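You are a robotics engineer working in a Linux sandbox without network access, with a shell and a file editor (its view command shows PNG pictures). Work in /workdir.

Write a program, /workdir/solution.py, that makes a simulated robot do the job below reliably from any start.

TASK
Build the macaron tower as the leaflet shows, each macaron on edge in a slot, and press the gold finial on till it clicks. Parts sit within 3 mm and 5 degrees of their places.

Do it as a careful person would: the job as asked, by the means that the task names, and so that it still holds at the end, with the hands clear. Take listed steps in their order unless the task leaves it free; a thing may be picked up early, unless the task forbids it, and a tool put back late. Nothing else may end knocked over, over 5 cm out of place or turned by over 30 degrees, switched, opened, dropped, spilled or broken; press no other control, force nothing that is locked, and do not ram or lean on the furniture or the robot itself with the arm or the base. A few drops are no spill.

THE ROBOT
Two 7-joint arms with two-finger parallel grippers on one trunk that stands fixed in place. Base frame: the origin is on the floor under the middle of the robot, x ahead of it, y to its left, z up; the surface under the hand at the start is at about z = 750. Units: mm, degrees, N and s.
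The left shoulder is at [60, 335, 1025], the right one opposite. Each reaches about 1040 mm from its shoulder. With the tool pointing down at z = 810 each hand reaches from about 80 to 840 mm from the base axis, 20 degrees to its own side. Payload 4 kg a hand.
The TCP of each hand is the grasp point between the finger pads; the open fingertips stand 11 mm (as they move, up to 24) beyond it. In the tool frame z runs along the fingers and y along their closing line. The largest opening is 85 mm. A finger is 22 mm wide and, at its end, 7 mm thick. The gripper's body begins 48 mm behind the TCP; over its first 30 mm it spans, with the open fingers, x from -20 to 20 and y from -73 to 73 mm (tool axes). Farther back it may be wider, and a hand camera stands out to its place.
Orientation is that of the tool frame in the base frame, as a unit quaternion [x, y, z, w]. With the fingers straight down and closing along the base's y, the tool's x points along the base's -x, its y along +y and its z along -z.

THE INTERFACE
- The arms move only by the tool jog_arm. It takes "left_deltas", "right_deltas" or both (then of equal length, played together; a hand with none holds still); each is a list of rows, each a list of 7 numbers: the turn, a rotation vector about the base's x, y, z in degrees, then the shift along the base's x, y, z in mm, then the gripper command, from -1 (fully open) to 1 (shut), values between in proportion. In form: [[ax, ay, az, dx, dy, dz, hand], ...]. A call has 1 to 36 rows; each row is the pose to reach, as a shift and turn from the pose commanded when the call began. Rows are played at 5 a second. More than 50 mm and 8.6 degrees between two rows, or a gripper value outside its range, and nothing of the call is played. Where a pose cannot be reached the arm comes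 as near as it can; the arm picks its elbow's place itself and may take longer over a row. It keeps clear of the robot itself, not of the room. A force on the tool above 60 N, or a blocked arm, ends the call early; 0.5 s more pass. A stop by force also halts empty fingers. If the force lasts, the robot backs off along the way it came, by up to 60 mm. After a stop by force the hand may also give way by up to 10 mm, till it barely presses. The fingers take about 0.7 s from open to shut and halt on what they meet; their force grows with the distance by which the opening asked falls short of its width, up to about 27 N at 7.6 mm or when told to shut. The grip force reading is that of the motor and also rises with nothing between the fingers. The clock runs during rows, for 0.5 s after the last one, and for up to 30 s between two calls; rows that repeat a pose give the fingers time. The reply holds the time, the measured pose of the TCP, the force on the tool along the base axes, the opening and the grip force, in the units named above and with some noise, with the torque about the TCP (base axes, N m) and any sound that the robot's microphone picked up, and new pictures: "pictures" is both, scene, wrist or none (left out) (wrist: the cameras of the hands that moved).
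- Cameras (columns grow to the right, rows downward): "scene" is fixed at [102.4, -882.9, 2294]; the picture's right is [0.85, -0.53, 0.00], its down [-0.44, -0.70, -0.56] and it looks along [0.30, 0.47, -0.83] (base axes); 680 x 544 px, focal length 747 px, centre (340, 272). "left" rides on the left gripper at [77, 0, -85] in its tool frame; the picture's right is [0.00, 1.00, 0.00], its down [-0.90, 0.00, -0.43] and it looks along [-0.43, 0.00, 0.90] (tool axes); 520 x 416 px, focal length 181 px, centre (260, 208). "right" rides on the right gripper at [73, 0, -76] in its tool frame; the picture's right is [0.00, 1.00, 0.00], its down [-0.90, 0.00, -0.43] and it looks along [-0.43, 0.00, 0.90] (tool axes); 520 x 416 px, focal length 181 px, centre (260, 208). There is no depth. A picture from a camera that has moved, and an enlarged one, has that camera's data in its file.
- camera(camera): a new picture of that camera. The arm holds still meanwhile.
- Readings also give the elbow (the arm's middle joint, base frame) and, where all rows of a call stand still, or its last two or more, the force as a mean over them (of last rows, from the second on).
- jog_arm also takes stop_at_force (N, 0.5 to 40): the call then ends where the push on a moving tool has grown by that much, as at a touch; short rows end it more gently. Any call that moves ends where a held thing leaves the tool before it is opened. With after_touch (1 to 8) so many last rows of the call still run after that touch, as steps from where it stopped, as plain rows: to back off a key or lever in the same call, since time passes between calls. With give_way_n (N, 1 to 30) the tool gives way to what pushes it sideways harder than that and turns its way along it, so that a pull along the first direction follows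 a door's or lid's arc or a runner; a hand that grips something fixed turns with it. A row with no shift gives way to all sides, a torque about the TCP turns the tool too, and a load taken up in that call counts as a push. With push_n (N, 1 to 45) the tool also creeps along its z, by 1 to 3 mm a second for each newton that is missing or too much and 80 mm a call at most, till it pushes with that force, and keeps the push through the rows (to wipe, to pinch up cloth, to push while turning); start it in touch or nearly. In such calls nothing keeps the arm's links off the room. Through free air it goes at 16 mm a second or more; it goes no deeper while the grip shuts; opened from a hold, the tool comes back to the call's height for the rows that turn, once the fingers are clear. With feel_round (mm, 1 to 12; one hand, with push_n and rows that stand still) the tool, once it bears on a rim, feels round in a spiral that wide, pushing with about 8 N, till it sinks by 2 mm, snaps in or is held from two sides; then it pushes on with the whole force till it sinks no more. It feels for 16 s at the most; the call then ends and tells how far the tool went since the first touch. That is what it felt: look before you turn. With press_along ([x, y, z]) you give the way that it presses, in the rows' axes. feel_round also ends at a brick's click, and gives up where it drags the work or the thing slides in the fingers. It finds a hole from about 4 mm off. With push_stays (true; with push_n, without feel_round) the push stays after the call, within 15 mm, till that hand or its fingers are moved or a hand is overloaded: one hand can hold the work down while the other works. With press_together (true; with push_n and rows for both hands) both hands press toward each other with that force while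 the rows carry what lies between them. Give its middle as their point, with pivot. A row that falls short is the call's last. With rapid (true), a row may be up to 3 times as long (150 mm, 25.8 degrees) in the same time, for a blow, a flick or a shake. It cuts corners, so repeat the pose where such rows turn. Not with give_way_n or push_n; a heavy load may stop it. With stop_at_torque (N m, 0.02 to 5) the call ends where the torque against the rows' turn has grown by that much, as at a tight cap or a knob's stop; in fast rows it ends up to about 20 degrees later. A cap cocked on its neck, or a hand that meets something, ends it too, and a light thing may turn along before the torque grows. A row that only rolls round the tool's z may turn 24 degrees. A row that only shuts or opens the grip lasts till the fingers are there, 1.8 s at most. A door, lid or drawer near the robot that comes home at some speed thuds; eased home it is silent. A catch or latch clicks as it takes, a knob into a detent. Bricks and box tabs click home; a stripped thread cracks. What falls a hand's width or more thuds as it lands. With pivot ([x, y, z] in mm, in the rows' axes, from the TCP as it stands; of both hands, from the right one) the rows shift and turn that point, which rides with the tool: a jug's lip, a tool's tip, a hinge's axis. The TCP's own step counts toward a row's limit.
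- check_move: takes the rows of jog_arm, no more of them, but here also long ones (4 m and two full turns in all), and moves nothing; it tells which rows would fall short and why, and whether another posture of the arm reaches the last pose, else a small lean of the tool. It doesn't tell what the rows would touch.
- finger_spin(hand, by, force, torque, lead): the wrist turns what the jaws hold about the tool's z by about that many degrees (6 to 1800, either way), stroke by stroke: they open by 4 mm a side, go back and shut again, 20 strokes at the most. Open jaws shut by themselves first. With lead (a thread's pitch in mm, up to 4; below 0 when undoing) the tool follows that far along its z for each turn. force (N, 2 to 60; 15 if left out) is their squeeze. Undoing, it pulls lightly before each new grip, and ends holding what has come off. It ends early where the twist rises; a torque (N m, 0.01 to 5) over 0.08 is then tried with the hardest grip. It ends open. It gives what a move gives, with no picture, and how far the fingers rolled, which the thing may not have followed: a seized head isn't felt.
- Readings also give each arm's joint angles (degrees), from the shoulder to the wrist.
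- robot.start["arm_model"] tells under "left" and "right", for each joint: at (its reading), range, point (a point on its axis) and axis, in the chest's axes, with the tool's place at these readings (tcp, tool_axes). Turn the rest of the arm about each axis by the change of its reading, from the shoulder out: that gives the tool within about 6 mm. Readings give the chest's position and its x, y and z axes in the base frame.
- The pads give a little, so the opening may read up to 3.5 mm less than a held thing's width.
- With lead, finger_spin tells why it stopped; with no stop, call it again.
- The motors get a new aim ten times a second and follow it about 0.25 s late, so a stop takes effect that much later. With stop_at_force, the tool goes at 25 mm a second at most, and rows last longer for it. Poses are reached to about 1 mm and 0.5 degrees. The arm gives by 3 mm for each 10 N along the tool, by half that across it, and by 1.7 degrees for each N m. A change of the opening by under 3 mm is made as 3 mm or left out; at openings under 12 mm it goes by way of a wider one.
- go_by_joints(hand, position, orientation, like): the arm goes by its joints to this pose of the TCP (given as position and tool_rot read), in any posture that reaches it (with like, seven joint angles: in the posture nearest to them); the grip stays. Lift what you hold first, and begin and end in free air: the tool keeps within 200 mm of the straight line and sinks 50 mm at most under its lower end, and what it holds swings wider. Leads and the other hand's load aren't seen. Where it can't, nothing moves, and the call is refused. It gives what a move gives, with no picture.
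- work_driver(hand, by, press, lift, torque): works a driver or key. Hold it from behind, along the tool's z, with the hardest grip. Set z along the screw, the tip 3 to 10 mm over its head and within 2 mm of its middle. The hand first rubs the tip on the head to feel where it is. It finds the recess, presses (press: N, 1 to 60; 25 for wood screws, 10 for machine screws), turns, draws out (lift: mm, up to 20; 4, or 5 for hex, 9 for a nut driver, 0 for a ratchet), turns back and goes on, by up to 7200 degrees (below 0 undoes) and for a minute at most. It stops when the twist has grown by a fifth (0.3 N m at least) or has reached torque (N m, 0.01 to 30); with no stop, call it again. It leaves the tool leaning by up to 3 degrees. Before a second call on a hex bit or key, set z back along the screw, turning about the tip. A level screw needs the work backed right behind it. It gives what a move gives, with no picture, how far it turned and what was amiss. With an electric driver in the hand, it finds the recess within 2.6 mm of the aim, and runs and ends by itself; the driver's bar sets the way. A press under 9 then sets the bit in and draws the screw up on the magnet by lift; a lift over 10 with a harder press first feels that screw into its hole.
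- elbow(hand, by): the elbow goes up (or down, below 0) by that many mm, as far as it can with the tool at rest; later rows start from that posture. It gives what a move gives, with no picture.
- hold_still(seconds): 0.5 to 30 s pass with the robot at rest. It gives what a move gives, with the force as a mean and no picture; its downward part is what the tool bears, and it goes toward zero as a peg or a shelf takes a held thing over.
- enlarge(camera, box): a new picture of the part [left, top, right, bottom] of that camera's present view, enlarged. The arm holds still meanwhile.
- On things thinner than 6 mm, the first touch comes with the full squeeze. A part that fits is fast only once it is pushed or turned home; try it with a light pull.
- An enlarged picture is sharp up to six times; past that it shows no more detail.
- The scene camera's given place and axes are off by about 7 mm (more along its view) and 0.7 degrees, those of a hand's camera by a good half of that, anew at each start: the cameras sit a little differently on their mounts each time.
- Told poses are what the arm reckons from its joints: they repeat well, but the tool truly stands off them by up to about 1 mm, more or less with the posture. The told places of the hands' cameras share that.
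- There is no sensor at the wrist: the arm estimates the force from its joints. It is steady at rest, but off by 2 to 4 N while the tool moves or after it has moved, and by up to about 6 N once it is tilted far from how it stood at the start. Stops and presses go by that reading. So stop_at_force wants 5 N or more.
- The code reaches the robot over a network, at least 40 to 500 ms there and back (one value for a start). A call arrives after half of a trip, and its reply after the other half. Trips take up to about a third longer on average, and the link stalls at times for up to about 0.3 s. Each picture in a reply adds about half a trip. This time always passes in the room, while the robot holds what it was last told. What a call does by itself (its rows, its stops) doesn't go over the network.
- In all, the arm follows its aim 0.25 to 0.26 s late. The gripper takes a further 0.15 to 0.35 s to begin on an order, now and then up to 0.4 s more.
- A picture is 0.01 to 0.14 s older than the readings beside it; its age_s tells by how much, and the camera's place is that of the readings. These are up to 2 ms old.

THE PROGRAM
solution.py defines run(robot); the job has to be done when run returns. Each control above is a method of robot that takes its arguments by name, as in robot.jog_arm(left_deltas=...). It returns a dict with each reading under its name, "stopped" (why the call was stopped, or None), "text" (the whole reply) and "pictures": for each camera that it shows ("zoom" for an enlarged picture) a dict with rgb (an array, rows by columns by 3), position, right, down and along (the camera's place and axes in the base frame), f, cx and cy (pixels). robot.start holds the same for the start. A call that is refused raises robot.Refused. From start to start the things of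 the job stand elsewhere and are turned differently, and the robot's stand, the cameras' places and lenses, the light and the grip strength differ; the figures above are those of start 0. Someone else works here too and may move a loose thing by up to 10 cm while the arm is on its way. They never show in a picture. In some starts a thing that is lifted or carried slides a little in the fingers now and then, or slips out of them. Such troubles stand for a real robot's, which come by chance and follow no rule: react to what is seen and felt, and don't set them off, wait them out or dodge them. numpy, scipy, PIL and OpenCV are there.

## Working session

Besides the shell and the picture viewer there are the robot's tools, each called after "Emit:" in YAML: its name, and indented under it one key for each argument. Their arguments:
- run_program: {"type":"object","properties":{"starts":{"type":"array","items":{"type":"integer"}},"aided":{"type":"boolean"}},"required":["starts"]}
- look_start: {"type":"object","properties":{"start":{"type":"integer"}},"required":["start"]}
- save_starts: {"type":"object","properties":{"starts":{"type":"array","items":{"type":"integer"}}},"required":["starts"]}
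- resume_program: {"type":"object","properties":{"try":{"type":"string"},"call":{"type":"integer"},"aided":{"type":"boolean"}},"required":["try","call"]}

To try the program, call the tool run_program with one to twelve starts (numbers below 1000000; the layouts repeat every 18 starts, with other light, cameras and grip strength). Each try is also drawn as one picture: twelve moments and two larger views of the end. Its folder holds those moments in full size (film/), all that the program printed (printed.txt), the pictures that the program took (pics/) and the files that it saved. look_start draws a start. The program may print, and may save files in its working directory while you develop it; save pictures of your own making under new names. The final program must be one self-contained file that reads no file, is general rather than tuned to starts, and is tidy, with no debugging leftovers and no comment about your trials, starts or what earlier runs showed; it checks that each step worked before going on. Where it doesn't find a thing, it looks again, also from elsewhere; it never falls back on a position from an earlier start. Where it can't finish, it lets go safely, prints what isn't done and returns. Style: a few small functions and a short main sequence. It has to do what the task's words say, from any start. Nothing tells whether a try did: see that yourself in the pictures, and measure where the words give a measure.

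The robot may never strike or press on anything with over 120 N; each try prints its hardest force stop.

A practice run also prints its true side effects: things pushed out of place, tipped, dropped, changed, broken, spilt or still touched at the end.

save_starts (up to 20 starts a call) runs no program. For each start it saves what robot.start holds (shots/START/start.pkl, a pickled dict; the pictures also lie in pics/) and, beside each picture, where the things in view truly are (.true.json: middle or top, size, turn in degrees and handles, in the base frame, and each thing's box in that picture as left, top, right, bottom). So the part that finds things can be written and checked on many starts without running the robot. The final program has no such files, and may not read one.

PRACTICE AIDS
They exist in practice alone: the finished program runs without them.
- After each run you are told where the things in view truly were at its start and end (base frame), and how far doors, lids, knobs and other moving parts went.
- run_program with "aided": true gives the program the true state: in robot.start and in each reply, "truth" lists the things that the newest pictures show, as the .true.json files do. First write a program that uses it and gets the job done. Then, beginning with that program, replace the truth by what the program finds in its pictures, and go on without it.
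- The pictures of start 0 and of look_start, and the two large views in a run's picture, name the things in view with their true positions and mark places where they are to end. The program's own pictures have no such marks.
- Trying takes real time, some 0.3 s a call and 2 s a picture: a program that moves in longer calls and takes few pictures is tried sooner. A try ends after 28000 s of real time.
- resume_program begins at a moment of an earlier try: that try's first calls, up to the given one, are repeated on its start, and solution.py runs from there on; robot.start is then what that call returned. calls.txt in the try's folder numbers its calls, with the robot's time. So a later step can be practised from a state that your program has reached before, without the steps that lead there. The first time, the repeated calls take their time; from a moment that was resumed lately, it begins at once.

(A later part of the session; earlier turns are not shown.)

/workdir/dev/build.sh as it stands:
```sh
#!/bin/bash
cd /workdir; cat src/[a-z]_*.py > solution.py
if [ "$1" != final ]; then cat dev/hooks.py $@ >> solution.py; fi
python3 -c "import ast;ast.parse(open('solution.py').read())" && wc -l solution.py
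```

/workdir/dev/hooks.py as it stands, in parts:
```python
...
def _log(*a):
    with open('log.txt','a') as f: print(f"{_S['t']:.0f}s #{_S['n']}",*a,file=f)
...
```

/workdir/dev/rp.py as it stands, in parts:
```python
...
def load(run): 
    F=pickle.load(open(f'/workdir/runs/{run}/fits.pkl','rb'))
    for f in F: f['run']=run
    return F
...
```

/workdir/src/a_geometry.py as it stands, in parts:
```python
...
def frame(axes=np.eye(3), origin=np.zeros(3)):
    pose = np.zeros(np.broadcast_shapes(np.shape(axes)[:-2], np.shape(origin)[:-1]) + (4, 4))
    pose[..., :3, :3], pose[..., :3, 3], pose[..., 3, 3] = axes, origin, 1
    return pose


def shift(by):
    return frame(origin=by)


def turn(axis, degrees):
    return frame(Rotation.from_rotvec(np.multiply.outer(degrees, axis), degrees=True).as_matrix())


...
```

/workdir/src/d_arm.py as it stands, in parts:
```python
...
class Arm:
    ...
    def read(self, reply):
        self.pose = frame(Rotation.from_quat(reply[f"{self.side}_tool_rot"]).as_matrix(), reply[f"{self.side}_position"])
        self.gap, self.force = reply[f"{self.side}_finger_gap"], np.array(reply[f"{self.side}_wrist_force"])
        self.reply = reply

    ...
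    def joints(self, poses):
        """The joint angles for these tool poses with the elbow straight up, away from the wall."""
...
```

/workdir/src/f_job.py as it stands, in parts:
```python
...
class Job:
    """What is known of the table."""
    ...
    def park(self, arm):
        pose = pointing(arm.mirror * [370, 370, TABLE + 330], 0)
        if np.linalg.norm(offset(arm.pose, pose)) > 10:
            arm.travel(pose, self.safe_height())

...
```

```bash
cd /workdir; sed -n '/CHOOSE finial/,$p' runs/012_start2/log.txt | grep -v ' SEE ' | cut -c1-200 | head -42; echo; sed -n '/CHOOSE finial/,$p' runs/012_start1/log.txt | grep -v ' SEE ' | cut -c1-200 | head -26
```

```text
982s #806 CHOOSE finial right cost 1.47 seat 0 at [516.8   6.1 765.5] lean 26 camz -0.44 head 137 width 31 depth 10.0 cpu 0.0
985s #807     go_ r [ 494.8   26.9 1047.6] F [0.2, 2.2, -0.7] gap 37.6 0.2 q [53 36  0 61 26 86 82] elb -136    
988s #808     jog r [495.2  25.7 846. ] F [0.2, 1.3, 1.1] gap 37.6 0.0 q [53 47  1 80 30 60 68] elb -86    
989s #809     jog r [494.6  26.1 846.4] F [-0.1, 1.3, 0.7] gap 45.6 0.0 q [54 47  1 80 30 60 68] elb -86    
989s #811 FIT pick 0.86 74 d [ 2.5 -0.6  0.  -0.  -0.  -0.1] finial [529.2  -3.7 764.6] tilt 86.0 az 137
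991s #812     jog r [515.7   8.7 817.5] F [-0.5, 2.7, -0.4] gap 45.6 0.1 q [51 49  1 81 31 56 68] elb -85    
993s #813     jog r [515.    9.5 792. ] F [-0.3, 1.0, 1.0] gap 45.6 0.0 q [52 52  2 82 32 52 66] elb -75 9   
995s #814     jog r [515.1   9.7 777. ] F [0.1, 1.0, -0.8] gap 45.6 0.1 q [52 53  2 82 32 52 65] elb -70 8   
995s #814 LOWER short -0.5 off [ 0.   0.3 -0.5 -0.2  0.  -0. ] cpu 0.0
997s #815     jog r [515.2   9.8 777.4] F [-0.2, 0.9, -0.7] gap 31.2 34.0 q [51 53  2 82 32 52 65] elb -70    
999s #816     jog r [515.1  10.1 821.9] F [0.6, 1.3, -0.6] gap 31.2 33.1 q [51 49  1 80 31 56 68] elb -87    
999s #818 FIT check_grip 0.82 49 d [-0.3  0.3 -0.6 -0.  -0.1 -0. ] finial [529.3  -3.2 809.7] tilt 86.0 az 137
999s #818 PLAN_DELIVERY lean 60 camz 0.87 head 88 cpu 0.0
1002s #819     jog r [ 515.2    9.7 1047.3] F [0.1, 1.4, 0.3] gap 31.2 33.4 q [49 36 -3 61 28 86 83] elb -145    
1007s #820     go_ r [ 687.3 -103.8 1046.8] F [-1.7, -0.4, -2.4] gap 31.2 33.7 q [ -5  50  -2  59 -60  82 106] elb -363    
1008s #821     jog r [ 686.6 -103.9 1011.2] F [-2.4, 0.5, -3.5] gap 31.2 33.8 q [ -5  51  -3  62 -60  79 110] elb -365    
1008s #823 FIT check_tower 0.66 189 d [-1.2  1.4 -0.1 -0.   0.   3. ] small tier [691.2  50.2 905.9] tilt 0.1 az -98 yaw 175.8 | err [ 0.2  1.2 -0.1] tyaw 147.0 ttilt 0 dyaw -1.2
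1008s #825 FIT check_grip 0.82 50 d [ 1.   0.3  0.4 -0.   5.4 -0. ] finial [687.3 -91.  991.6] tilt 5.3 az -95
1012s #826     jog r [691.3  40.2 988.8] F [-2.8, -0.1, -2.0] gap 31.2 33.7 q [ 10  56  -1  52 -57  72  99] elb -274    
1012s #827     jog r [691.6  38.3 990. ] F [-1.8, 0.0, -2.2] gap 31.2 34.4 q [ 10  56  -1  52 -57  73  99] elb -275    
1012s #829 FIT check_grip 0.84 49 d [ 0.   0.2 -0.2  0.1 -0.2  0.1] finial [691.7  49.3 969.4] tilt 0.2 az 10
1015s #830     jog r [691.1  39.4 974.4] F [-1.4, 0.1, -3.7] gap 31.2 33.7 q [ 10  56  -1  53 -57  71 101] elb -275 9   
1017s #831     jog r [691.5  39.7 963.4] F [-2.5, -0.2, 1.8] gap 31.2 33.8 q [ 10  57  -2  55 -58  70 103] elb -277 8   
1017s #831 LOWER short 2.8 off [ 0.4  0.6  2.8  0.3 -0.6  0.1] cpu 0.0
1019s #832     jog r [691.5  39.8 963.6] F [-1.9, -0.9, -2.0] gap 43.5 0.0 q [  9  57  -2  55 -58  70 103] elb -277    
1021s #833     jog r [ 690.6   38.6 1005.8] F [-0.3, -0.2, -1.7] gap 43.5 0.0 q [ 10  55  -2  51 -56  73  98] elb -278    
1023s #834     jog r [ 694.1  -98.5 1043.4] F [-1.4, -1.0, -0.9] gap 43.5 0.0 q [ -2  52   0  50 -55  85 102] elb -348    
1023s #836 FIT put_on_tower 0.92 77 d [ 0.   0.7  0.1 -1.3  0.3  0.1] finial [691.2  50.4 940.6] tilt 1.2 az 78
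1024s #837     jog r [ 694.2  -98.3 1084.2] F [-1.1, -0.3, -2.5] gap 43.5 0.1 q [ -2  50  -1  45 -54  89  97] elb -349    
1036s #838     go_ r [ 576.6  -18.4 1085. ] F [-0.9, 1.1, 0.1] gap 43.5 0.0 q [  32   45    2   32   -2  103 -120] elb -178    
1038s #839     jog r [ 600.7   -4.9 1033.3] F [-0.8, 1.5, -0.6] gap 43.5 0.0 q [  32   50    3   32   -2   98 -120] elb -166    
1039s #840     jog r [ 600.8   -4.9 1033. ] F [-0.8, 1.6, -0.3] gap 0.0 27.9 q [  32   50    3   32   -2   98 -120] elb -166    
1042s #841     jog r [ 632.4   14.2 1022. ] F [1.1, 1.5, 0.2] gap 0.0 28.0 q [  31   65    3    1   -3  114 -121] elb -140 9   
1046s #842     jog r [ 636.3   16.7 1017.5] F [0.7, 0.8, -2.3] gap 0.0 27.4 q [  31   65   -4    2    3  113 -121] elb -140 36   
1046s #843     jog r [ 636.1   17.1 1018.2] F [0.2, 0.4, -1.0] gap 0.0 27.6 q [  31   65   -4    3    3  112 -121] elb -140    
1046s #843 TROUBLE the finial did not click
1048s #844     jog r [ 579.3  -17.3 1084.3] F [-0.2, 1.1, 0.2] gap 0.0 28.0 q [  32   45    3   32   -2  103 -120] elb -179    
1056s #845     go_ r [ 370.5 -370.  1085.1] F [-0.5, 0.9, 0.3] gap 0.0 28.0 q [-6  0  1 99  0 80  8] elb -335    
1057s #846     jog r [ 369.  -370.1 1079.6] F [0.0, 0.8, 0.8] gap 0.0 28.4 q [ -6   0   1 100   0  80   8] elb -335    

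690s #603 CHOOSE finial right cost 1.23 seat 0 at [ 670.3 -533.8  765.5] lean 21 camz 0.36 head 18 width 31 depth 10.0 cpu 0.0
695s #604     go_ r [ 647.1 -541.5 1046.9] F [0.2, 1.4, 2.3] gap 37.7 0.0 q [-28  33  -1  64 -15  68  49] elb -443    
698s #605     jog r [ 647.5 -541.3  849.3] F [-0.5, 0.8, 0.5] gap 37.7 0.1 q [-30  44  -5  83 -18  39  58] elb -481    
699s #606     jog r [ 647.4 -541.3  849.2] F [-0.5, 0.7, 0.5] gap 45.6 0.0 q [-30  44  -5  83 -18  39  58] elb -481    
699s #608 FIT pick 0.98 86 d [-0.7  0.8 -0.   0.  -0.  -0. ] finial [ 682.4 -528.8  764.5] tilt 86.0 az -162
701s #609     jog r [ 664.4 -534.3  817.8] F [1.1, 1.2, 0.4] gap 45.6 0.0 q [-28  48  -5  82 -18  36  57] elb -482    
702s #610     jog r [ 665.  -535.2  792.3] F [1.6, 0.5, 1.0] gap 45.6 0.2 q [-29  50  -6  83 -18  33  58] elb -491 9   
705s #611     jog r [ 665.  -534.1  777.4] F [-0.8, 0.1, 1.8] gap 45.6 0.1 q [-29  52  -6  82 -18  32  58] elb -494 8   
705s #611 LOWER short -0.5 off [-0.   0.4 -0.5 -0.   0.3  0. ] cpu 0.0
707s #612     jog r [ 664.9 -534.2  777.3] F [2.3, 2.0, 0.9] gap 31.6 28.3 q [-29  52  -6  83 -19  32  59] elb -496    
708s #613     jog r [ 665.4 -534.1  823. ] F [1.6, 1.4, -0.5] gap 31.6 28.8 q [-28  48  -4  81 -20  38  58] elb -479    
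708s #615 FIT check_grip 0.96 74 d [-0.6  0.1  0.2 -0.1  0.   0.2] finial [ 682.5 -529.   809.8] tilt 86.0 az -162
708s #615 PLAN_DELIVERY lean 65 camz -0.91 head -77 cpu 0.0
711s #616     jog r [ 665.5 -534.2 1047.1] F [0.6, 0.6, 0.4] gap 31.6 28.5 q [-26  35   0  61 -16  69  47] elb -441    
718s #617     go_ r [ 535.1 -174.8 1046.9] F [1.8, -0.3, -0.1] gap 31.6 28.0 q [-13  42   0  80 -56  96 -51] elb -397    
720s #618     jog r [ 535.5 -174.3 1009.1] F [3.2, 1.6, 0.8] gap 31.6 28.3 q [-13  44   0  82 -55  93 -47] elb -400    
720s #620 FIT check_tower 0.59 196 d [-0.6  1.8  0.4  0.  -0.  -0.3] small tier [509.5 -58.6 906.4] tilt 0.1 az -93 yaw 172.7 | err [-0.5  1.4  0.4] tyaw 143.0 ttilt 0 dyaw -0.3
720s #622 FIT check_grip 0.94 68 d [ 0.2 -0.3 -2.2  0.2  3.  -0.6] finial [ 533.5 -165.4  991.2] tilt 3.1 az 114
722s #623     jog r [511.7 -68.1 986.3] F [2.8, 0.0, 1.6] gap 31.6 28.2 q [ -5  45  -4  91 -62  82 -44] elb -359    
722s #624     jog r [511.8 -68.3 986.1] F [3.5, -0.3, -1.2] gap 31.6 28.3 q [ -5  45  -4  91 -63  82 -45] elb -361    
722s #626 FIT check_grip 0.93 72 d [ 0.1 -0.2 -0.3  0.   0.2 -0.1] finial [509.8 -58.8 968.8] tilt 0.2 az -36
724s #627     jog r [511.7 -69.1 972.3] F [3.1, 2.3, -0.1] gap 31.6 28.8 q [ -5  46  -4  92 -63  81 -43] elb -362 9   
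726s #628     jog r [512.1 -68.4 971.2] F [3.4, 1.6, -0.8] gap 31.6 28.2 q [ -5  46  -5  92 -63  81 -42] elb -363 8 stopped in row 5 (right hand): the force on the tool changed by as much as was asked
726s #628 LOWER short 13.4 off [ 0.6 -0.2 13.4  0.3 -0.2 -0. ] cpu 0.0
727s #629     jog r [ 511.8  -68.5 1001.7] F [2.8, 1.0, 0.1] gap 31.6 28.0 q [ -5  43  -5  90 -62  83 -46] elb -361    
727s #629 TROUBLE the finial did not go in
```

```bash
cd /workdir && for s in 0 1 2 3; do grep -B1 -m2 REFUSED runs/012_start$s/log.txt | cut -c1-230; done; for s in 0 2 3; do echo S$s; sed -n '/CHOOSE finial/,$p' runs/012_start$s/log.txt | grep -v ' SEE ' | grep -v '#[0-9]*     ' | grep -v SURVEY | cut -c1-170 | head -16; done; grep -h -E 'TROUBLE|SURVEY' runs/012_start2/log.txt | cut -c1-150
```

```text
1104s #692 PLAN_DELIVERY lean 64 camz -0.90 head -93 cpu 0.0
1104s #693 REFUSED go_by_joints it found no way there; nothing moved {'position': array([ 638., -126., 1047.]), 'like': array([ -7.,  44.,   0.,  72., -64.,  83., -64.])}
--
1183s #723 PLAN_DELIVERY lean 64 camz -0.90 head -93 cpu 0.0
1183s #724 REFUSED go_by_joints it found no way there; nothing moved {'position': array([ 638., -126., 1047.]), 'like': array([ -7.,  44.,   0.,  72., -64.,  83., -64.])}
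791s #657 PLAN_DELIVERY lean 68 camz -0.93 head -79 cpu 0.0
791s #658 REFUSED go_by_joints it found no way there; nothing moved {'position': array([ 537., -178., 1048.]), 'like': array([-13.,  43.,   0.,  79., -58.,  98., -51.])}
--
856s #685 PLAN_DELIVERY lean 68 camz -0.93 head -79 cpu 0.0
856s #686 REFUSED go_by_joints it found no way there; nothing moved {'position': array([ 537., -178., 1048.]), 'like': array([-13.,  43.,   0.,  79., -58.,  98., -51.])}
696s #541     jog l [ 625.6  260.8 1039.4] F [0.1, 2.8, 1.5] gap 25.9 3.2 q [ 7 37  0 55  0 88 -8] elb 306    
696s #542 REFUSED go_by_joints it found no way there; nothing moved {'position': array([ 683.,   82., 1044.]), 'like': array([  10.,   41.,    0.,   54.,  -28.,   73., -110.])}
--
874s #691     jog r [ 588.4 -140.5 1046.7] F [-0.7, 2.5, -0.1] gap 25.9 3.4 q [ 21  36   2  56  -1  88 -52] elb -248    
874s #692 REFUSED go_by_joints it found no way there; nothing moved {'position': array([ 670.,   54., 1047.]), 'like': array([ 41.,  50.,   0.,  34.,  20.,  81., 125.])}
986s #665 PLAN_DELIVERY lean 83 camz -0.99 head -92 cpu 0.0
986s #666 REFUSED go_by_joints it found no way there; nothing moved {'position': array([ 616., -202., 1048.]), 'like': array([-18.,  51.,   0.,  79., -75.,  97., -48.])}
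--
1057s #690 PLAN_DELIVERY lean 83 camz -0.99 head -92 cpu 0.0
1057s #691 REFUSED go_by_joints it found no way there; nothing moved {'position': array([ 616., -202., 1048.]), 'like': array([-18.,  51.,   0.,  79., -75.,  97., -48.])}
S0
932s #614 CHOOSE finial right cost 1.46 seat 0 at [ 603.4 -435.2  765.5] lean 11 camz 0.19 head 17 width 31 depth 10.0 cpu 0.0
941s #619 FIT pick 0.96 85 d [ 0.1  1.6 -0.   0.  -0.  -0.8] finial [ 616.5 -429.9  764.5] tilt 86.0 az -164
948s #622 LOWER short 0.2 off [-0.1 -0.5  0.2 -0.   0.1 -0. ] cpu 0.0
952s #624 TROUBLE the fingers missed the finial
980s #638 CHOOSE finial right cost 1.13 seat 0 at [ 709.1 -418.6  765.5] lean 26 camz 0.44 head -53 width 31 depth 10.0 cpu 0.0
995s #643 FIT pick 0.99 86 d [-0.3 -0.3 -0.   0.   0.   0. ] finial [ 716.9 -429.6  764.5] tilt 86.0 az 127
1002s #646 LOWER short -0.1 off [ 0.1  0.1 -0.1  0.1 -0.  -0.3] cpu 0.0
1006s #650 FIT check_grip 0.93 75 d [-0.4  0.2  0.8 -0.  -0.4  0. ] finial [ 716.5 -429.5  808.8] tilt 85.4 az 127
1006s #650 PLAN_DELIVERY lean 60 camz -0.86 head -92 cpu 0.0
1017s #655 FIT check_tower 0.55 196 d [-0.2  1.5  0.3 -0.  -0.  -0. ] small tier [640.1 -11.3 906.4] tilt 0.1 az -135 yaw -166.7 | err [0.1 0.7 0.4] tyaw -77.0 ttilt 0 dy
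1017s #657 FIT check_grip 0.93 74 d [-0.6 -0.2 -2.4  0.3  2.4 -0.5] finial [ 638.2 -108.9  992.1] tilt 2.4 az 105
1023s #661 FIT check_grip 0.96 73 d [ 0.4  0.1  0.3 -0.1  1.9  0.3] finial [640.7 -11.8 968. ] tilt 1.4 az 77
1028s #663 LOWER short 13.2 off [-0.7  0.9 13.2 -0.1 -0.2  0.1] cpu 0.0
1030s #664 TROUBLE the finial did not go in
1104s #692 PLAN_DELIVERY lean 64 camz -0.90 head -93 cpu 0.0
1104s #693 REFUSED go_by_joints it found no way there; nothing moved {'position': array([ 638., -126., 1047.]), 'like': array([ -7.,  44.,   0.,  72., -64.,  83., -64.])}
S2
982s #806 CHOOSE finial right cost 1.47 seat 0 at [516.8   6.1 765.5] lean 26 camz -0.44 head 137 width 31 depth 10.0 cpu 0.0
989s #811 FIT pick 0.86 74 d [ 2.5 -0.6  0.  -0.  -0.  -0.1] finial [529.2  -3.7 764.6] tilt 86.0 az 137
995s #814 LOWER short -0.5 off [ 0.   0.3 -0.5 -0.2  0.  -0. ] cpu 0.0
999s #818 FIT check_grip 0.82 49 d [-0.3  0.3 -0.6 -0.  -0.1 -0. ] finial [529.3  -3.2 809.7] tilt 86.0 az 137
999s #818 PLAN_DELIVERY lean 60 camz 0.87 head 88 cpu 0.0
1008s #823 FIT check_tower 0.66 189 d [-1.2  1.4 -0.1 -0.   0.   3. ] small tier [691.2  50.2 905.9] tilt 0.1 az -98 yaw 175.8 | err [ 0.2  1.2 -0.1] tyaw 147.0 ttilt 0 d
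1008s #825 FIT check_grip 0.82 50 d [ 1.   0.3  0.4 -0.   5.4 -0. ] finial [687.3 -91.  991.6] tilt 5.3 az -95
1012s #829 FIT check_grip 0.84 49 d [ 0.   0.2 -0.2  0.1 -0.2  0.1] finial [691.7  49.3 969.4] tilt 0.2 az 10
1017s #831 LOWER short 2.8 off [ 0.4  0.6  2.8  0.3 -0.6  0.1] cpu 0.0
1023s #836 FIT put_on_tower 0.92 77 d [ 0.   0.7  0.1 -1.3  0.3  0.1] finial [691.2  50.4 940.6] tilt 1.2 az 78
1046s #843 TROUBLE the finial did not click
S3
873s #613 CHOOSE finial right cost 1.49 seat 0 at [ 579.8 -481.5  765.5] lean 6 camz 0.10 head -6 width 31 depth 10.0 cpu 0.0
881s #618 FIT pick 0.99 82 d [-0.5  2.6 -0.  -0.   0.  -0.4] finial [ 592.7 -480.4  764.5] tilt 86.0 az 173
888s #621 LOWER short -0.0 off [ 0.4  0.6 -0.  -0.2  0.3 -0.1] cpu 0.0
892s #625 FIT check_grip 0.82 65 d [-0.8 -0.4  1.2  0.2  0.9 -1. ] finial [ 591.7 -479.4  808.5] tilt 86.8 az 174
892s #625 PLAN_DELIVERY lean 81 camz -0.99 head -100 cpu 0.0
903s #630 FIT check_tower 0.61 196 d [-0.2  2.4  0.4 -0.   0.   0.2] small tier [624.3 -58.8 906.5] tilt 0.1 az -115 yaw 146.5 | err [0.3 3.2 0.5] tyaw 117.0 ttilt 0 dyaw
903s #632 FIT check_grip 0.86 64 d [-0.7  0.1  0.1 -0.1  1.4  1.1] finial [ 618.  -187.   991.4] tilt 1.7 az 49
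908s #636 FIT check_grip 0.73 62 d [ 0.7 -0.1 -0.4 -0.   0.4  0.1] finial [624.9 -60.2 968.4] tilt 0.4 az 38
913s #638 LOWER short 13.3 off [-0.3  0.8 13.3  0.4 -0.2 -0.3] cpu 0.0
914s #639 TROUBLE the finial did not go in
986s #665 PLAN_DELIVERY lean 83 camz -0.99 head -92 cpu 0.0
986s #666 REFUSED go_by_joints it found no way there; nothing moved {'position': array([ 616., -202., 1048.]), 'like': array([-18.,  51.,   0.,  79., -75.,  97., -48.])}
986s #666 TROUBLE the right arm refused a move: it found no way there; nothing moved
1057s #690 PLAN_DELIVERY lean 83 camz -0.99 head -92 cpu 0.0
1057s #691 REFUSED go_by_joints it found no way there; nothing moved {'position': array([ 616., -202., 1048.]), 'like': array([-18.,  51.,   0.,  79., -75.,  97., -48.])}
1057s #691 TROUBLE the right arm refused a move: it found no way there; nothing moved
146s #121 SURVEY missing [] cpu 5.7
696s #542 TROUBLE the left arm refused a move: it found no way there; nothing moved
777s #629 SURVEY missing ['white macaron'] cpu 8.3
874s #692 TROUBLE the right arm refused a move: it found no way there; nothing moved
960s #789 SURVEY missing ['white macaron'] cpu 8.5
1046s #843 TROUBLE the finial did not click
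```

```bash
cd /workdir && grep -n -i -B1 'refus\|no way' runs/012_start2/calls.txt | cut -c1-400 | head; sed -n 538,545p runs/012_start2/calls.txt | cut -c1-300; grep -E '#(53[0-9]|54[0-2]) ' runs/012_start2/log.txt | cut -c1-180;  python3 -c "
import pickle;s=pickle.load(open('shots/2/start.pkl','rb'));m=s['arm_model']['left'];print(m['range'],m['at'])"
```

```text
538 693.1 s jog_arm
539 693.2 s camera
540 693.5 s enlarge
541 695.9 s jog_arm
542 700.5 s go_by_joints
543 700.7 s camera
544 701.1 s enlarge
545 701.4 s enlarge
682s #530     jog l [625.5 260.1 876.7] F [1.2, -0.5, 0.1] gap 37.6 0.0 q [  7  44   1  74   0  63 -13] elb 298    
684s #531     jog l [625.4 260.1 876.8] F [1.1, -0.5, 0.1] gap 40.3 0.0 q [  7  44   1  74   0  63 -13] elb 298    
684s #533 FIT pick 0.92 86 d [ 0.1 -0.   0.   0.   0.  -5.6] white macaron [625.8 260.6 780. ] tilt 90.0 az 90 | err [-1.2  0.6  0. ] tyaw 0.0 ttilt 90
685s #534     jog l [626.  261.4 840.7] F [1.3, 0.7, 3.0] gap 40.3 0.0 q [ 6 46 -1 76  1 58 -7] elb 302    
687s #535     jog l [625.7 260.1 815.7] F [0.9, 1.3, 1.8] gap 40.3 0.1 q [ 6 48 -1 77  1 55 -8] elb 300 9   
690s #536     jog l [626.  260.9 801.2] F [1.0, 1.6, 0.6] gap 40.3 0.0 q [ 6 49 -1 78  1 53 -8] elb 298 8   
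690s #536 LOWER short 0.0 off [ 0.2  0.3  0.  -0.  -0.1  0.3] cpu 0.0
691s #537     jog l [626.  260.9 801.3] F [1.0, 1.7, 0.6] gap 25.9 3.4 q [ 6 49 -1 78  1 53 -8] elb 298    
693s #538     jog l [625.8 260.9 846.5] F [0.9, 2.6, 0.4] gap 25.9 3.4 q [ 6 46 -1 76  1 59 -8] elb 301    
693s #540 FIT check_grip 0.85 59 d [ 1.2 -0.1 -2.1 -0.2 -0.1 -0.3] white macaron [626.9 260.7 827.3] tilt 90.2 az 91 | err [-0.1  0.7  2.3] tyaw 1.0 ttilt 90
693s #540 PLAN_DELIVERY lean 30 camz -0.50 head 106 cpu 0.0
696s #541     jog l [ 625.6  260.8 1039.4] F [0.1, 2.8, 1.5] gap 25.9 3.2 q [ 7 37  0 55  0 88 -8] elb 306    
696s #542 REFUSED go_by_joints it found no way there; nothing moved {'position': array([ 683.,   82., 1044.]), 'like': array([  10.,   41.,    0.,   54.,  -28.,   73., -110.])}
696s #542 TROUBLE the left arm refused a move: it found no way there; nothing moved
[[-175.0, 175.0], [-126.0, 126.0], [-175.0, 175.0], [2.0, 145.0], [-175.0, 175.0], [-117.0, 117.0], [-175.0, 175.0]] [1.7, 20.89, -38.03, 81.57, 12.85, 82.0, 140.3]
```

```bash
cd /workdir && cat > dev/exp_go.py <<'E'

def _fk(arm,robot,q):
    m=robot.start['arm_model'][arm.side]; T=frame(np.array(m['tool_axes']).T,m['tcp'])
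    for i in range(6,-1,-1):
        p=np.array(m['point'][i]); T=shift(p)@turn(np.array(m['axis'][i]),q[i]-m['at'][i])@shift(-p)@T
    return shift(np.array(robot.start['chest position']))@T
def _run(robot):
    job=Job(robot); L,R=job.arms
    def go(arm,q,like=True,d=0):
        T=_fk(arm,robot,q); T=shift(np.array(d)*np.ones(3))@T
        k=dict(hand=arm.side,position=T[:3,3].tolist(),orientation=Rotation.from_matrix(T[:3,:3]).as_quat().tolist())
        if like: k['like']=list(map(float,q))
        try: arm.read(robot.go_by_joints(**k)); return 'ok '+str(np.round(arm.reply[arm.side+'_joint angles']).astype(int))
        except robot.Refused as e: return 'REF'
    job.park(L); job.park(R)
    for arm,a,b in ((L,[7,37,0,55,0,88,-8],[10,41,0,54,-28,73,-110]),(R,[21,36,2,56,-1,88,-52],[41,50,0,34,20,81,125])):
        a,b=np.array(a,float),np.array(b,float)
        _log('A',go(arm,a),arm.joints(arm.pose))
        for d in (0,1,-1,3,-3):
            r=go(arm,b,d=d); _log('B',d,r)
            if r!='REF': go(arm,a)
        for s in (.25,.5,.75,1): _log('step',s,go(arm,a+(b-a)*s))
        job.park(arm)
E
dev/build.sh dev/exp_go.py; python3 -c "
import pickle;s=pickle.load(open('shots/2/start.pkl','rb'));m=s['arm_model']['left'];print(m['tool_axes'],s['left_tool_rot'])"
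```

```text
980 solution.py
[[-1.0, -0.0001, 0.0011], [-0.0001, 1.0, 0.0015], [-0.0011, 0.0015, -1.0]] [0.0, 1.0, 0.001, -0.001]
```

Emit:
run_program:
  starts: [2]
  aided: true

```text
start 2: the program ran to its end; ended at 213 s after 34 calls; force stops 0; side effects: none; picture: runs/013_start2/film.png
truly, at the start (base frame, mm): tower base middle [690.0, 49.0, 773.0], turned -176.0 degrees; tower column middle [523.0, 388.0, 776.0], turned 75.0 degrees; large tier middle [833.0, 389.0, 768.0], turned 18.0 degrees; tower column middle [402.0, -264.0, 776.0], turned -7.0 degrees; small tier middle [854.0, -261.0, 768.0], turned 154.0 degrees; purple macaron middle [553.0, 318.0, 780.0], turned 0.0 degrees; purple macaron middle [557.0, -190.0, 780.0], turned -33.0 degrees; purple macaron middle [627.0, 202.0, 780.0], turned 0.0 degrees; purple macaron middle [650.0, -181.0, 780.0], turned -33.0 degrees; purple macaron middle [553.0, 202.0, 780.0], turned 0.0 degrees; teal macaron middle [619.0, -229.0, 780.0], turned -33.0 degrees; teal macaron middle [553.0, 260.0, 780.0], turned 0.0 degrees; teal macaron middle [627.0, 318.0, 780.0], turned 0.0 degrees; teal macaron middle [525.0, -238.0, 780.0], turned -33.0 degrees; white macaron middle [588.0, -141.0, 780.0], turned -33.0 degrees; white macaron middle [627.0, 260.0, 780.0], turned 0.0 degrees
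truly, at the end (base frame, mm): tower base middle [690.0, 49.0, 773.0], turned -176.0 degrees; tower column middle [523.0, 388.0, 776.0], turned 75.0 degrees; large tier middle [833.0, 389.0, 768.0], turned 18.0 degrees; tower column middle [402.0, -264.0, 776.0], turned -7.0 degrees; small tier middle [854.0, -261.0, 768.0], turned 154.0 degrees; purple macaron middle [553.0, 318.0, 780.0], turned 0.0 degrees; purple macaron middle [557.0, -190.0, 780.0], turned -33.0 degrees; purple macaron middle [627.0, 202.0, 780.0], turned 0.0 degrees; purple macaron middle [650.0, -181.0, 780.0], turned -33.0 degrees; purple macaron middle [553.0, 202.0, 780.0], turned 0.0 degrees; teal macaron middle [619.0, -229.0, 780.0], turned -33.0 degrees; teal macaron middle [553.0, 260.0, 780.0], turned 0.0 degrees; teal macaron middle [627.0, 318.0, 780.0], turned 0.0 degrees; teal macaron middle [525.0, -238.0, 780.0], turned -33.0 degrees; white macaron middle [588.0, -141.0, 780.0], turned -33.0 degrees; white macaron middle [627.0, 260.0, 780.0], turned 0.0 degrees
```

```bash
cd /workdir && cat runs/013_start2/log.txt | cut -c1-150 | grep -v REFUSED | grep -v '#[0-9]*     '; grep -E '#(3|4|5|6) ' runs/013_start2/log.txt | cut -c1-150
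```

```text
18s #3 A ok [ 6 37 -1 55  1 88 -8] [ 7.1 37.3  0.  54.6 -0.  88.3 -7.9]
24s #4 B 0 ok [  10   41    1   54  -28   73 -110]
36s #6 B 1 ok [  10   41    2   54  -30   74 -109]
48s #8 B -1 ok [  10   41    1   55  -28   72 -110]
60s #10 B 3 ok [  10   42    2   52  -29   75 -110]
72s #12 B -3 ok [  11   41    2   55  -29   73 -109]
80s #14 step 0.25 ok [  9  38   2  55  -8  84 -33]
82s #15 step 0.5 ok [  8  39   0  55 -14  80 -59]
84s #16 step 0.75 ok [ 10  40   1  54 -21  77 -84]
86s #17 step 1 ok [  10   41    1   54  -29   73 -110]
97s #19 A ok [ 20  36   1  56  -1  88 -52] [ 20.1  36.1   0.   55.9  -0.   88.  -52.7]
107s #20 B 0 ok [ 40  50  -3  34  22  81 124]
126s #22 B 1 ok [ 41  50  -1  34  21  81 124]
146s #24 B -1 ok [ 41  49  -1  36  21  80 124]
165s #26 B 3 ok [ 41  51  -2  31  21  83 125]
185s #28 B -3 ok [ 41  49  -1  37  21  80 124]
197s #30 step 0.25 ok [26 39  1 51  5 86 -8]
200s #31 step 0.5 ok [31 43  0 45 10 84 36]
204s #32 step 0.75 ok [36 46 -1 40 16 83 80]
207s #33 step 1 ok [ 41  50   0  34  20  81 125]
18s #3     go_ l [ 623.4  259.5 1039.8] F [-1.1, 0.8, 0.5] gap 85.1 0.1 q [ 6 37 -1 55  1 88 -8] elb 307    
18s #3 A ok [ 6 37 -1 55  1 88 -8] [ 7.1 37.3  0.  54.6 -0.  88.3 -7.9]
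24s #4     go_ l [ 682.5   77.8 1046.4] F [-0.2, 0.1, -0.4] gap 85.1 0.1 q [  10   41    1   54  -28   73 -110] elb 285    
24s #4 B 0 ok [  10   41    1   54  -28   73 -110]
30s #5     go_ l [ 622.7  259.2 1040.3] F [0.0, 0.3, 0.5] gap 85.1 0.0 q [ 7 37 -1 55  0 88 -8] elb 306    
36s #6     go_ l [ 683.    79.4 1048.1] F [-0.3, 0.7, 1.4] gap 85.1 0.0 q [  10   41    2   54  -30   74 -109] elb 285    
36s #6 B 1 ok [  10   41    2   54  -30   74 -109]
```

```bash
cd /workdir && python3 - <<'E'
import pickle
s=pickle.load(open('shots/2/start.pkl','rb'))
t=open('dev/exp_go.py').read()
t=t[:t.index('    job.park(L)')]
t=t.replace("    job=Job(robot)","    robot.start=dict(robot.start); robot.start['arm_model']=%r\n    job=Job(robot)"%s['arm_model'])
t=t.replace("except robot.Refused as e: return 'REF'","except robot.Refused as e: return 'REF'")
t+='''    arm=L; a=np.array([7,37,0,55,0,88,-8.]); b=np.array([10,41,0,54,-28,73,-110.])
    _log(list(robot.start.keys()))
    for d in ([0,0,0],[0,0,-2.5],[0,0,10],[0,0,30],[-30,0,30],[-60,0,60],[0,60,0],[0,150,0],[0,0,-30],[0,0,-50]):
        r=go(arm,b,d=d); _log('B',d,r)
        if r!='REF': _log('back',go(arm,a))
    for s in (.25,.5,.75,1): _log('step',s,go(arm,a+(b-a)*s))
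'''
open('dev/exp_go2.py','w').write(t)
E
dev/build.sh dev/exp_go2.py
```

```text
978 solution.py
```

Emit:
resume_program:
  try: "012_start2"
  call: 541
  aided: true

```text
start 2: the program ran to its end; ended at 753 s after 18 calls; force stops 0; side effects: tw white2 is still touched; picture: runs/014_start2/film.png
truly, at the start (base frame, mm): tower base middle [690.0, 49.0, 773.0], turned -176.0 degrees; tower column middle [523.0, 388.0, 776.0], turned 75.0 degrees; large tier middle [833.0, 389.0, 768.0], turned 18.0 degrees; tower column middle [402.0, -264.0, 776.0], turned -7.0 degrees; small tier middle [854.0, -261.0, 768.0], turned 154.0 degrees; purple macaron middle [553.0, 318.0, 780.0], turned 0.0 degrees; purple macaron middle [557.0, -190.0, 780.0], turned -33.0 degrees; purple macaron middle [627.0, 202.0, 780.0], turned 0.0 degrees; purple macaron middle [650.0, -181.0, 780.0], turned -33.0 degrees; purple macaron middle [553.0, 202.0, 780.0], turned 0.0 degrees; teal macaron middle [619.0, -229.0, 780.0], turned -33.0 degrees; teal macaron middle [553.0, 260.0, 780.0], turned 0.0 degrees; teal macaron middle [627.0, 318.0, 780.0], turned 0.0 degrees; teal macaron middle [525.0, -238.0, 780.0], turned -33.0 degrees; white macaron middle [588.0, -141.0, 780.0], turned -33.0 degrees; white macaron middle [627.0, 260.0, 780.0], turned 0.0 degrees
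truly, at the end (base frame, mm): tower base middle [690.0, 49.0, 773.0], turned -176.0 degrees; tower column middle [690.0, 49.0, 810.0], turned -31.0 degrees; large tier middle [690.0, 49.0, 842.0], turned -13.0 degrees; tower column middle [691.0, 49.0, 874.0], turned 80.0 degrees; small tier middle [691.0, 48.0, 906.0], turned 136.0 degrees; purple macaron middle [734.0, -5.0, 784.0], turned -51.0 degrees; purple macaron middle [654.0, -9.0, 784.0], turned 58.0 degrees; purple macaron middle [622.0, 66.0, 784.0], turned -14.0 degrees; purple macaron middle [754.0, 74.0, 784.0], turned 22.0 degrees; purple macaron middle [685.0, 117.0, 784.0], turned -86.0 degrees; teal macaron middle [676.0, -5.0, 848.0], turned 77.0 degrees; teal macaron middle [742.0, 36.0, 848.0], turned -14.0 degrees; teal macaron middle [639.0, 61.0, 848.0], turned -13.0 degrees; teal macaron middle [704.0, 102.0, 848.0], turned 77.0 degrees; white macaron middle [588.0, -141.0, 780.0], turned -33.0 degrees; white macaron middle [685.0, 67.0, 1029.0], turned 105.0 degrees
```

```bash
cd /workdir; cat runs/014_start2/log.txt | cut -c1-400 | grep -v REFUSED | grep -v '#[0-9]*     '; grep -E 'small tier|white' runs/012_start2/log.txt | grep -v SEE | cut -c1-190 | head -40
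```

```text
0s #0 ['stopped', 'text', 't', 'left_position', 'left_tool_rot', 'left_wrist_force', 'left_torque', 'left_finger_gap', 'left_grip_force', 'left_joint angles', 'left_elbow', 'right_position', 'right_tool_rot', 'right_wrist_force', 'right_torque', 'right_finger_gap', 'right_grip_force', 'right_joint angles', 'right_elbow', "left joints allow a turn about the tool's z of", 'chest position', 'chest ax
0s #1 B [0, 0, 0] REF
0s #2 B [0, 0, -2.5] REF
0s #3 B [0, 0, 10] REF
0s #4 B [0, 0, 30] REF
703s #5 B [-30, 0, 30] ok [   9   36   -4   58  -25   73 -112]
709s #6 back ok [ 6 37 -2 55  1 88 -9]
715s #7 B [-60, 0, 60] ok [   8   32   -7   60  -23   74 -115]
721s #8 back ok [ 7 37  0 55  0 88 -8]
727s #9 B [0, 60, 0] ok [   5   40    1   56  -30   75 -104]
733s #10 back ok [ 6 37 -1 55  0 88 -8]
738s #11 B [0, 150, 0] ok [ -4  40   2  56 -32  80 -95]
744s #12 back ok [ 7 37  0 55  0 88 -8]
744s #13 B [0, 0, -30] REF
744s #14 B [0, 0, -50] REF
746s #15 step 0.25 ok [  8  38   0  55  -7  84 -34]
748s #16 step 0.5 ok [  9  39   0  55 -14  80 -59]
750s #17 step 0.75 ok [ 10  40   1  54 -21  77 -84]
753s #18 step 1 ok [  10   41    1   54  -29   74 -110]
628s #494 CHOOSE small tier right cost 1.84 seat 0 at [ 855.4 -261.2  773.7] lean 20 camz 0.34 head 34 width 30 depth 3.7 cpu 0.0
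639s #501 FIT pick 0.96 196 d [-0.7  0.8  0.   0.  -0.   0. ] small tier [ 854.7 -260.4  768.1] tilt 0.0 az 110 yaw 63.7 | err [0.7 0.6 0.1] tyaw 154.0 ttilt 0 dyaw -0.3
651s #508 FIT check_grip 0.92 110 d [ 1.2  0.2 -1.5 -1.5 -1.   0.1] small tier [ 855.1 -260.4  813.5] tilt 1.8 az 84 yaw 63.1 | err [1.1 1.6 0.5] tyaw 154.0 ttilt 0 dyaw -0.9
659s #515 FIT check_grip 0.87 110 d [ 0.  -0.   0.7  0.1 -0.6 -0.1] small tier [523.2  -3.8 954.7] tilt 0.4 az -46 yaw 45.9 | err [1.2 1.2 0.7] tyaw 136.0 ttilt 2 dyaw -0.1
663s #519 FIT check_grip 0.91 110 d [ 0.1 -0.  -0.2  0.   0.2 -0. ] small tier [691.4  48.2 934.4] tilt 0.3 az 159 yaw 45.3 | err [1.4 1.2 0.4] tyaw 136.0 ttilt 2 dyaw -0.7
673s #526 FIT put_on_tower 0.89 196 d [ 0.3 -0.3  0.3  0.  -0.   0.7] small tier [692.3  48.6 906.1] tilt 0.1 az -102 yaw 166.2 | err [1.3 0.6 0.1] tyaw 136.0 ttilt 0 dyaw 0.2
673s #526 CHOOSE white macaron left cost 1.38 seat 1 at [625.7 260.6 780. ] lean 0 camz -0.00 head 6 width 26 depth 2.5 cpu 0.2
684s #533 FIT pick 0.92 86 d [ 0.1 -0.   0.   0.   0.  -5.6] white macaron [625.8 260.6 780. ] tilt 90.0 az 90 | err [-1.2  0.6  0. ] tyaw 0.0 ttilt 90
693s #540 FIT check_grip 0.85 59 d [ 1.2 -0.1 -2.1 -0.2 -0.1 -0.3] white macaron [626.9 260.7 827.3] tilt 90.2 az 91 | err [-0.1  0.7  2.3] tyaw 1.0 ttilt 90
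777s #629 SURVEY missing ['white macaron'] cpu 8.3
793s #633 FIT check_tower 0.84 196 d [-2.3  1.4 -0.3  0.  -0.  -0.1] small tier [690.   49.9 905.8] tilt 0.1 az -101 yaw 166.1 | err [-1.   1.9 -0.2] tyaw 136.0 ttilt 0 dyaw 0.1
793s #635 FIT check_grip 0.72 60 d [ 0.2 -0.4  0.5 -0.6 -1.2 -1. ] white macaron [ 685.1   74.2 1026.8] tilt 90.0 az -162 | err [-0.9  2.2 -0.2] tyaw 106.0 ttilt 90
797s #639 FIT check_grip 0.73 61 d [-1.  -0.1  1.5  0.   1.  -0.2] white macaron [700.9  10.4 938.8] tilt 89.6 az -164 | err [-1.1  0.4 -0.2] tyaw 105.0 ttilt 90
806s #646 FIT put_on_tower 0.81 86 d [ 1.3 -0.2  0.3  0.1  0.1  0.1] white macaron [702.4  11.3 911.6] tilt 90.0 az -164 | err [-1.6  2.3 -0.4] tyaw 107.0 ttilt 90
806s #646 CHOOSE white macaron right cost 1.41 seat 1 at [ 589.1 -278.9  780. ] lean 0 camz 0.00 head -31 width 26 depth 2.5 cpu 0.1
820s #652 FIT pick 0.92 86 d [-0.4  0.1  0.   0.  -0.  -0.8] white macaron [ 588.6 -278.8  780. ] tilt 90.0 az 58 | err [   0.6 -137.8    0. ] tyaw -33.0 ttilt 90
830s #659 FIT check_grip 0.84 58 d [ 1.4 -0.  -1.6 -0.1 -0.2 -0.1] white macaron [ 589.9 -279.5  826.8] tilt 90.1 az 58 | err [   1.9 -138.5   46.8] tyaw -33.0 ttilt 90
838s #664 FIT check_tower 0.80 196 d [ 2.3 -0.8  0.1  0.  -0.   0.7] small tier [692.3  49.1 905.9] tilt 0.2 az -102 yaw 166.8 | err [ 1.3  0.1 -0.1] tyaw 137.0 ttilt 0 dyaw -0.2
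838s #666 FIT check_grip 0.82 60 d [-0.3  0.3  0.7  0.4 -0.4  0.6] white macaron [623.  -19.  989.4] tilt 89.5 az 136 | err [-81.  -28.   77.4] tyaw 107.0 ttilt 90
842s #670 FIT check_grip 0.92 60 d [ 0.2  0.3 -0.5  0.6 -0.9  0.3] white macaron [720.1  78.4 940.8] tilt 89.1 az 137 | err [16.1 69.4 28.8] tyaw 107.0 ttilt 90
852s #677 FIT put_on_tower 0.82 90 d [-3.9  1.7  0.2 -0.3 -0.2  5.2] white macaron [715.8  79.9 911.7] tilt 89.7 az -38 | err [ 7.8 68.9 -0.3] tyaw 113.0 ttilt 90
852s #677 CHOOSE white macaron right cost 1.46 seat 0 at [ 589.1 -141.4  780. ] lean 0 camz 0.00 head -32 width 26 depth 2.5 cpu 0.0
862s #683 FIT pick 0.92 86 d [-0.3  0.4  0.   0.  -0.  -0.3] white macaron [ 588.8 -141.   780. ] tilt 90.0 az 58 | err [0.8 0.  0. ] tyaw -33.0 ttilt 90
871s #690 FIT check_grip 0.80 59 d [ 0.4 -0.1 -1.2 -0.3  0.1  0.1] white macaron [ 589.7 -141.7  826.2] tilt 90.3 az 58 | err [ 1.7 -0.7  1.2] tyaw -33.0 ttilt 90
960s #789 SURVEY missing ['white macaron'] cpu 8.5
968s #793 FIT check_tower 0.67 196 d [ 0.1 -0.4  0.1 -0.  -0.   5.9] small tier [692.4  48.7 906. ] tilt 0.2 az -103 yaw 172.8 | err [ 1.4 -0.3  0. ] tyaw 143.0 ttilt 0 dyaw -0.2
968s #795 FIT check_grip 0.79 57 d [ 0.   0.1 -0.6  0.4 -0.1 -0.2] white macaron [ 664.2   56.2 1026. ] tilt 89.5 az -103 | err [-1.8  1.2  1. ] tyaw 166.0 ttilt 90
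972s #799 FIT check_grip 0.77 56 d [-0.6  0.2 -0.7  0.4 -0.1  0.2] white macaron [652.5  53.1 939.9] tilt 90.1 az -98 | err [-2.5  1.1  1.9] tyaw 172.0 ttilt 89
982s #806 FIT put_on_tower 0.79 91 d [-2.2 -2.1  0.3  0.2  0.1  4.6] white macaron [650.6  51.7 911.9] tilt 89.7 az 87 | err [ 0.6  0.7 -0.1] tyaw 177.0 ttilt 90
1008s #823 FIT check_tower 0.66 189 d [-1.2  1.4 -0.1 -0.   0.   3. ] small tier [691.2  50.2 905.9] tilt 0.1 az -98 yaw 175.8 | err [ 0.2  1.2 -0.1] tyaw 147.0 ttilt 0 dyaw -1.2
```

```bash
cd /workdir && grep -E '#(659|66[7-9]|67[0-7]|789|79[6-9]|80[0-6]) ' runs/012_start2/log.txt | grep -v SEE | cut -c1-170; python3 dev/rp.py 012_start2 664,670,677,793,799,806 3
```

```text
830s #659 FIT check_grip 0.84 58 d [ 1.4 -0.  -1.6 -0.1 -0.2 -0.1] white macaron [ 589.9 -279.5  826.8] tilt 90.1 az 58 | err [   1.9 -138.5   46.8] tyaw -33.0 ttilt 90
830s #659 PLAN_DELIVERY lean 26 camz 0.43 head 46 cpu 0.0
841s #667     jog r [712.7  71.4 978.8] F [-0.2, 0.8, -0.9] gap 25.6 4.2 q [29 50  0 47 -9 58 22] elb -179    
842s #668     jog r [713.4  71.5 958.3] F [0.2, 1.7, -1.3] gap 25.6 4.6 q [28 51  0 49 -9 55 22] elb -180    
842s #670 FIT check_grip 0.92 60 d [ 0.2  0.3 -0.5  0.6 -0.9  0.3] white macaron [720.1  78.4 940.8] tilt 89.1 az 137 | err [16.1 69.4 28.8] tyaw 107.0 ttilt 90
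844s #671     jog r [712.2  70.7 944.8] F [-0.5, 2.2, -1.4] gap 25.6 4.0 q [28 50  0 53 -9 51 23] elb -180 9   
846s #672     jog r [713.8  72.4 931.6] F [-0.7, 3.2, 1.6] gap 25.6 4.4 q [28 51 -1 54 -9 49 24] elb -181 8   
846s #672 LOWER short 1.4 off [ 1.2  1.   1.4  0.2 -0.3  0.5] cpu 0.0
848s #673     jog r [713.   71.8 929.8] F [-0.7, 2.2, 0.8] gap 37.1 0.0 q [28 51 -1 55 -9 48 24] elb -181    
850s #674     jog r [713.1  71.5 974. ] F [-0.9, 2.5, -1.4] gap 37.6 0.1 q [28 49 -1 50 -8 55 22] elb -184    
852s #675     jog r [ 616.6  -29.7 1034.6] F [-0.4, 1.4, -1.6] gap 37.6 0.1 q [ 21  28  -4  78 -10  48  29] elb -264    
852s #677 FIT put_on_tower 0.82 90 d [-3.9  1.7  0.2 -0.3 -0.2  5.2] white macaron [715.8  79.9 911.7] tilt 89.7 az -38 | err [ 7.8 68.9 -0.3] tyaw 113.0 ttilt 90
852s #677 CHOOSE white macaron right cost 1.46 seat 0 at [ 589.1 -141.4  780. ] lean 0 camz 0.00 head -32 width 26 depth 2.5 cpu 0.0
960s #789 SURVEY missing ['white macaron'] cpu 8.5
960s #789 PLAN_DELIVERY lean 30 camz -0.50 head 166 cpu 0.0
971s #796     jog r [644.6  54.6 979.8] F [1.0, 2.3, -1.4] gap 25.6 3.7 q [ 43  43  -1  63  28  57 118] elb -140    
972s #797     jog r [643.7  53.7 956.2] F [1.4, 2.2, -0.3] gap 25.6 4.2 q [ 43  44   0  66  29  53 115] elb -135    
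972s #799 FIT check_grip 0.77 56 d [-0.6  0.2 -0.7  0.4 -0.1  0.2] white macaron [652.5  53.1 939.9] tilt 90.1 az -98 | err [-2.5  1.1  1.9] tyaw 172.0 ttilt 89
974s #800     jog r [644.1  54.7 946.1] F [1.9, 1.0, 1.3] gap 25.6 3.7 q [ 42  44  -1  67  28  52 115] elb -136 9   
976s #801     jog r [644.2  54.7 931.7] F [-0.2, 1.1, 2.3] gap 25.6 3.5 q [ 43  45   0  68  29  50 114] elb -130 8   
976s #801 LOWER short -0.1 off [ 0.2  0.4 -0.1 -0.1 -0.2  0.1] cpu 0.0
978s #802     jog r [644.1  54.7 931.7] F [0.2, 1.1, 1.5] gap 37.6 0.0 q [ 43  45   0  67  29  51 114] elb -131    
980s #803     jog r [644.2  54.7 976.6] F [-0.6, 1.4, -1.0] gap 37.6 0.1 q [ 42  43  -2  63  28  57 118] elb -141    
982s #804     jog r [ 655.9   51.5 1074.1] F [0.2, 1.1, -0.9] gap 37.6 0.0 q [ 40  42  -4  48  26  71 125] elb -152    
982s #806 FIT put_on_tower 0.79 91 d [-2.2 -2.1  0.3  0.2  0.1  4.6] white macaron [650.6  51.7 911.9] tilt 89.7 az 87 | err [ 0.6  0.7 -0.1] tyaw 177.0 ttilt 90
982s #806 CHOOSE finial right cost 1.47 seat 0 at [516.8   6.1 765.5] lean 26 camz -0.44 head 137 width 31 depth 10.0 cpu 0.0
```

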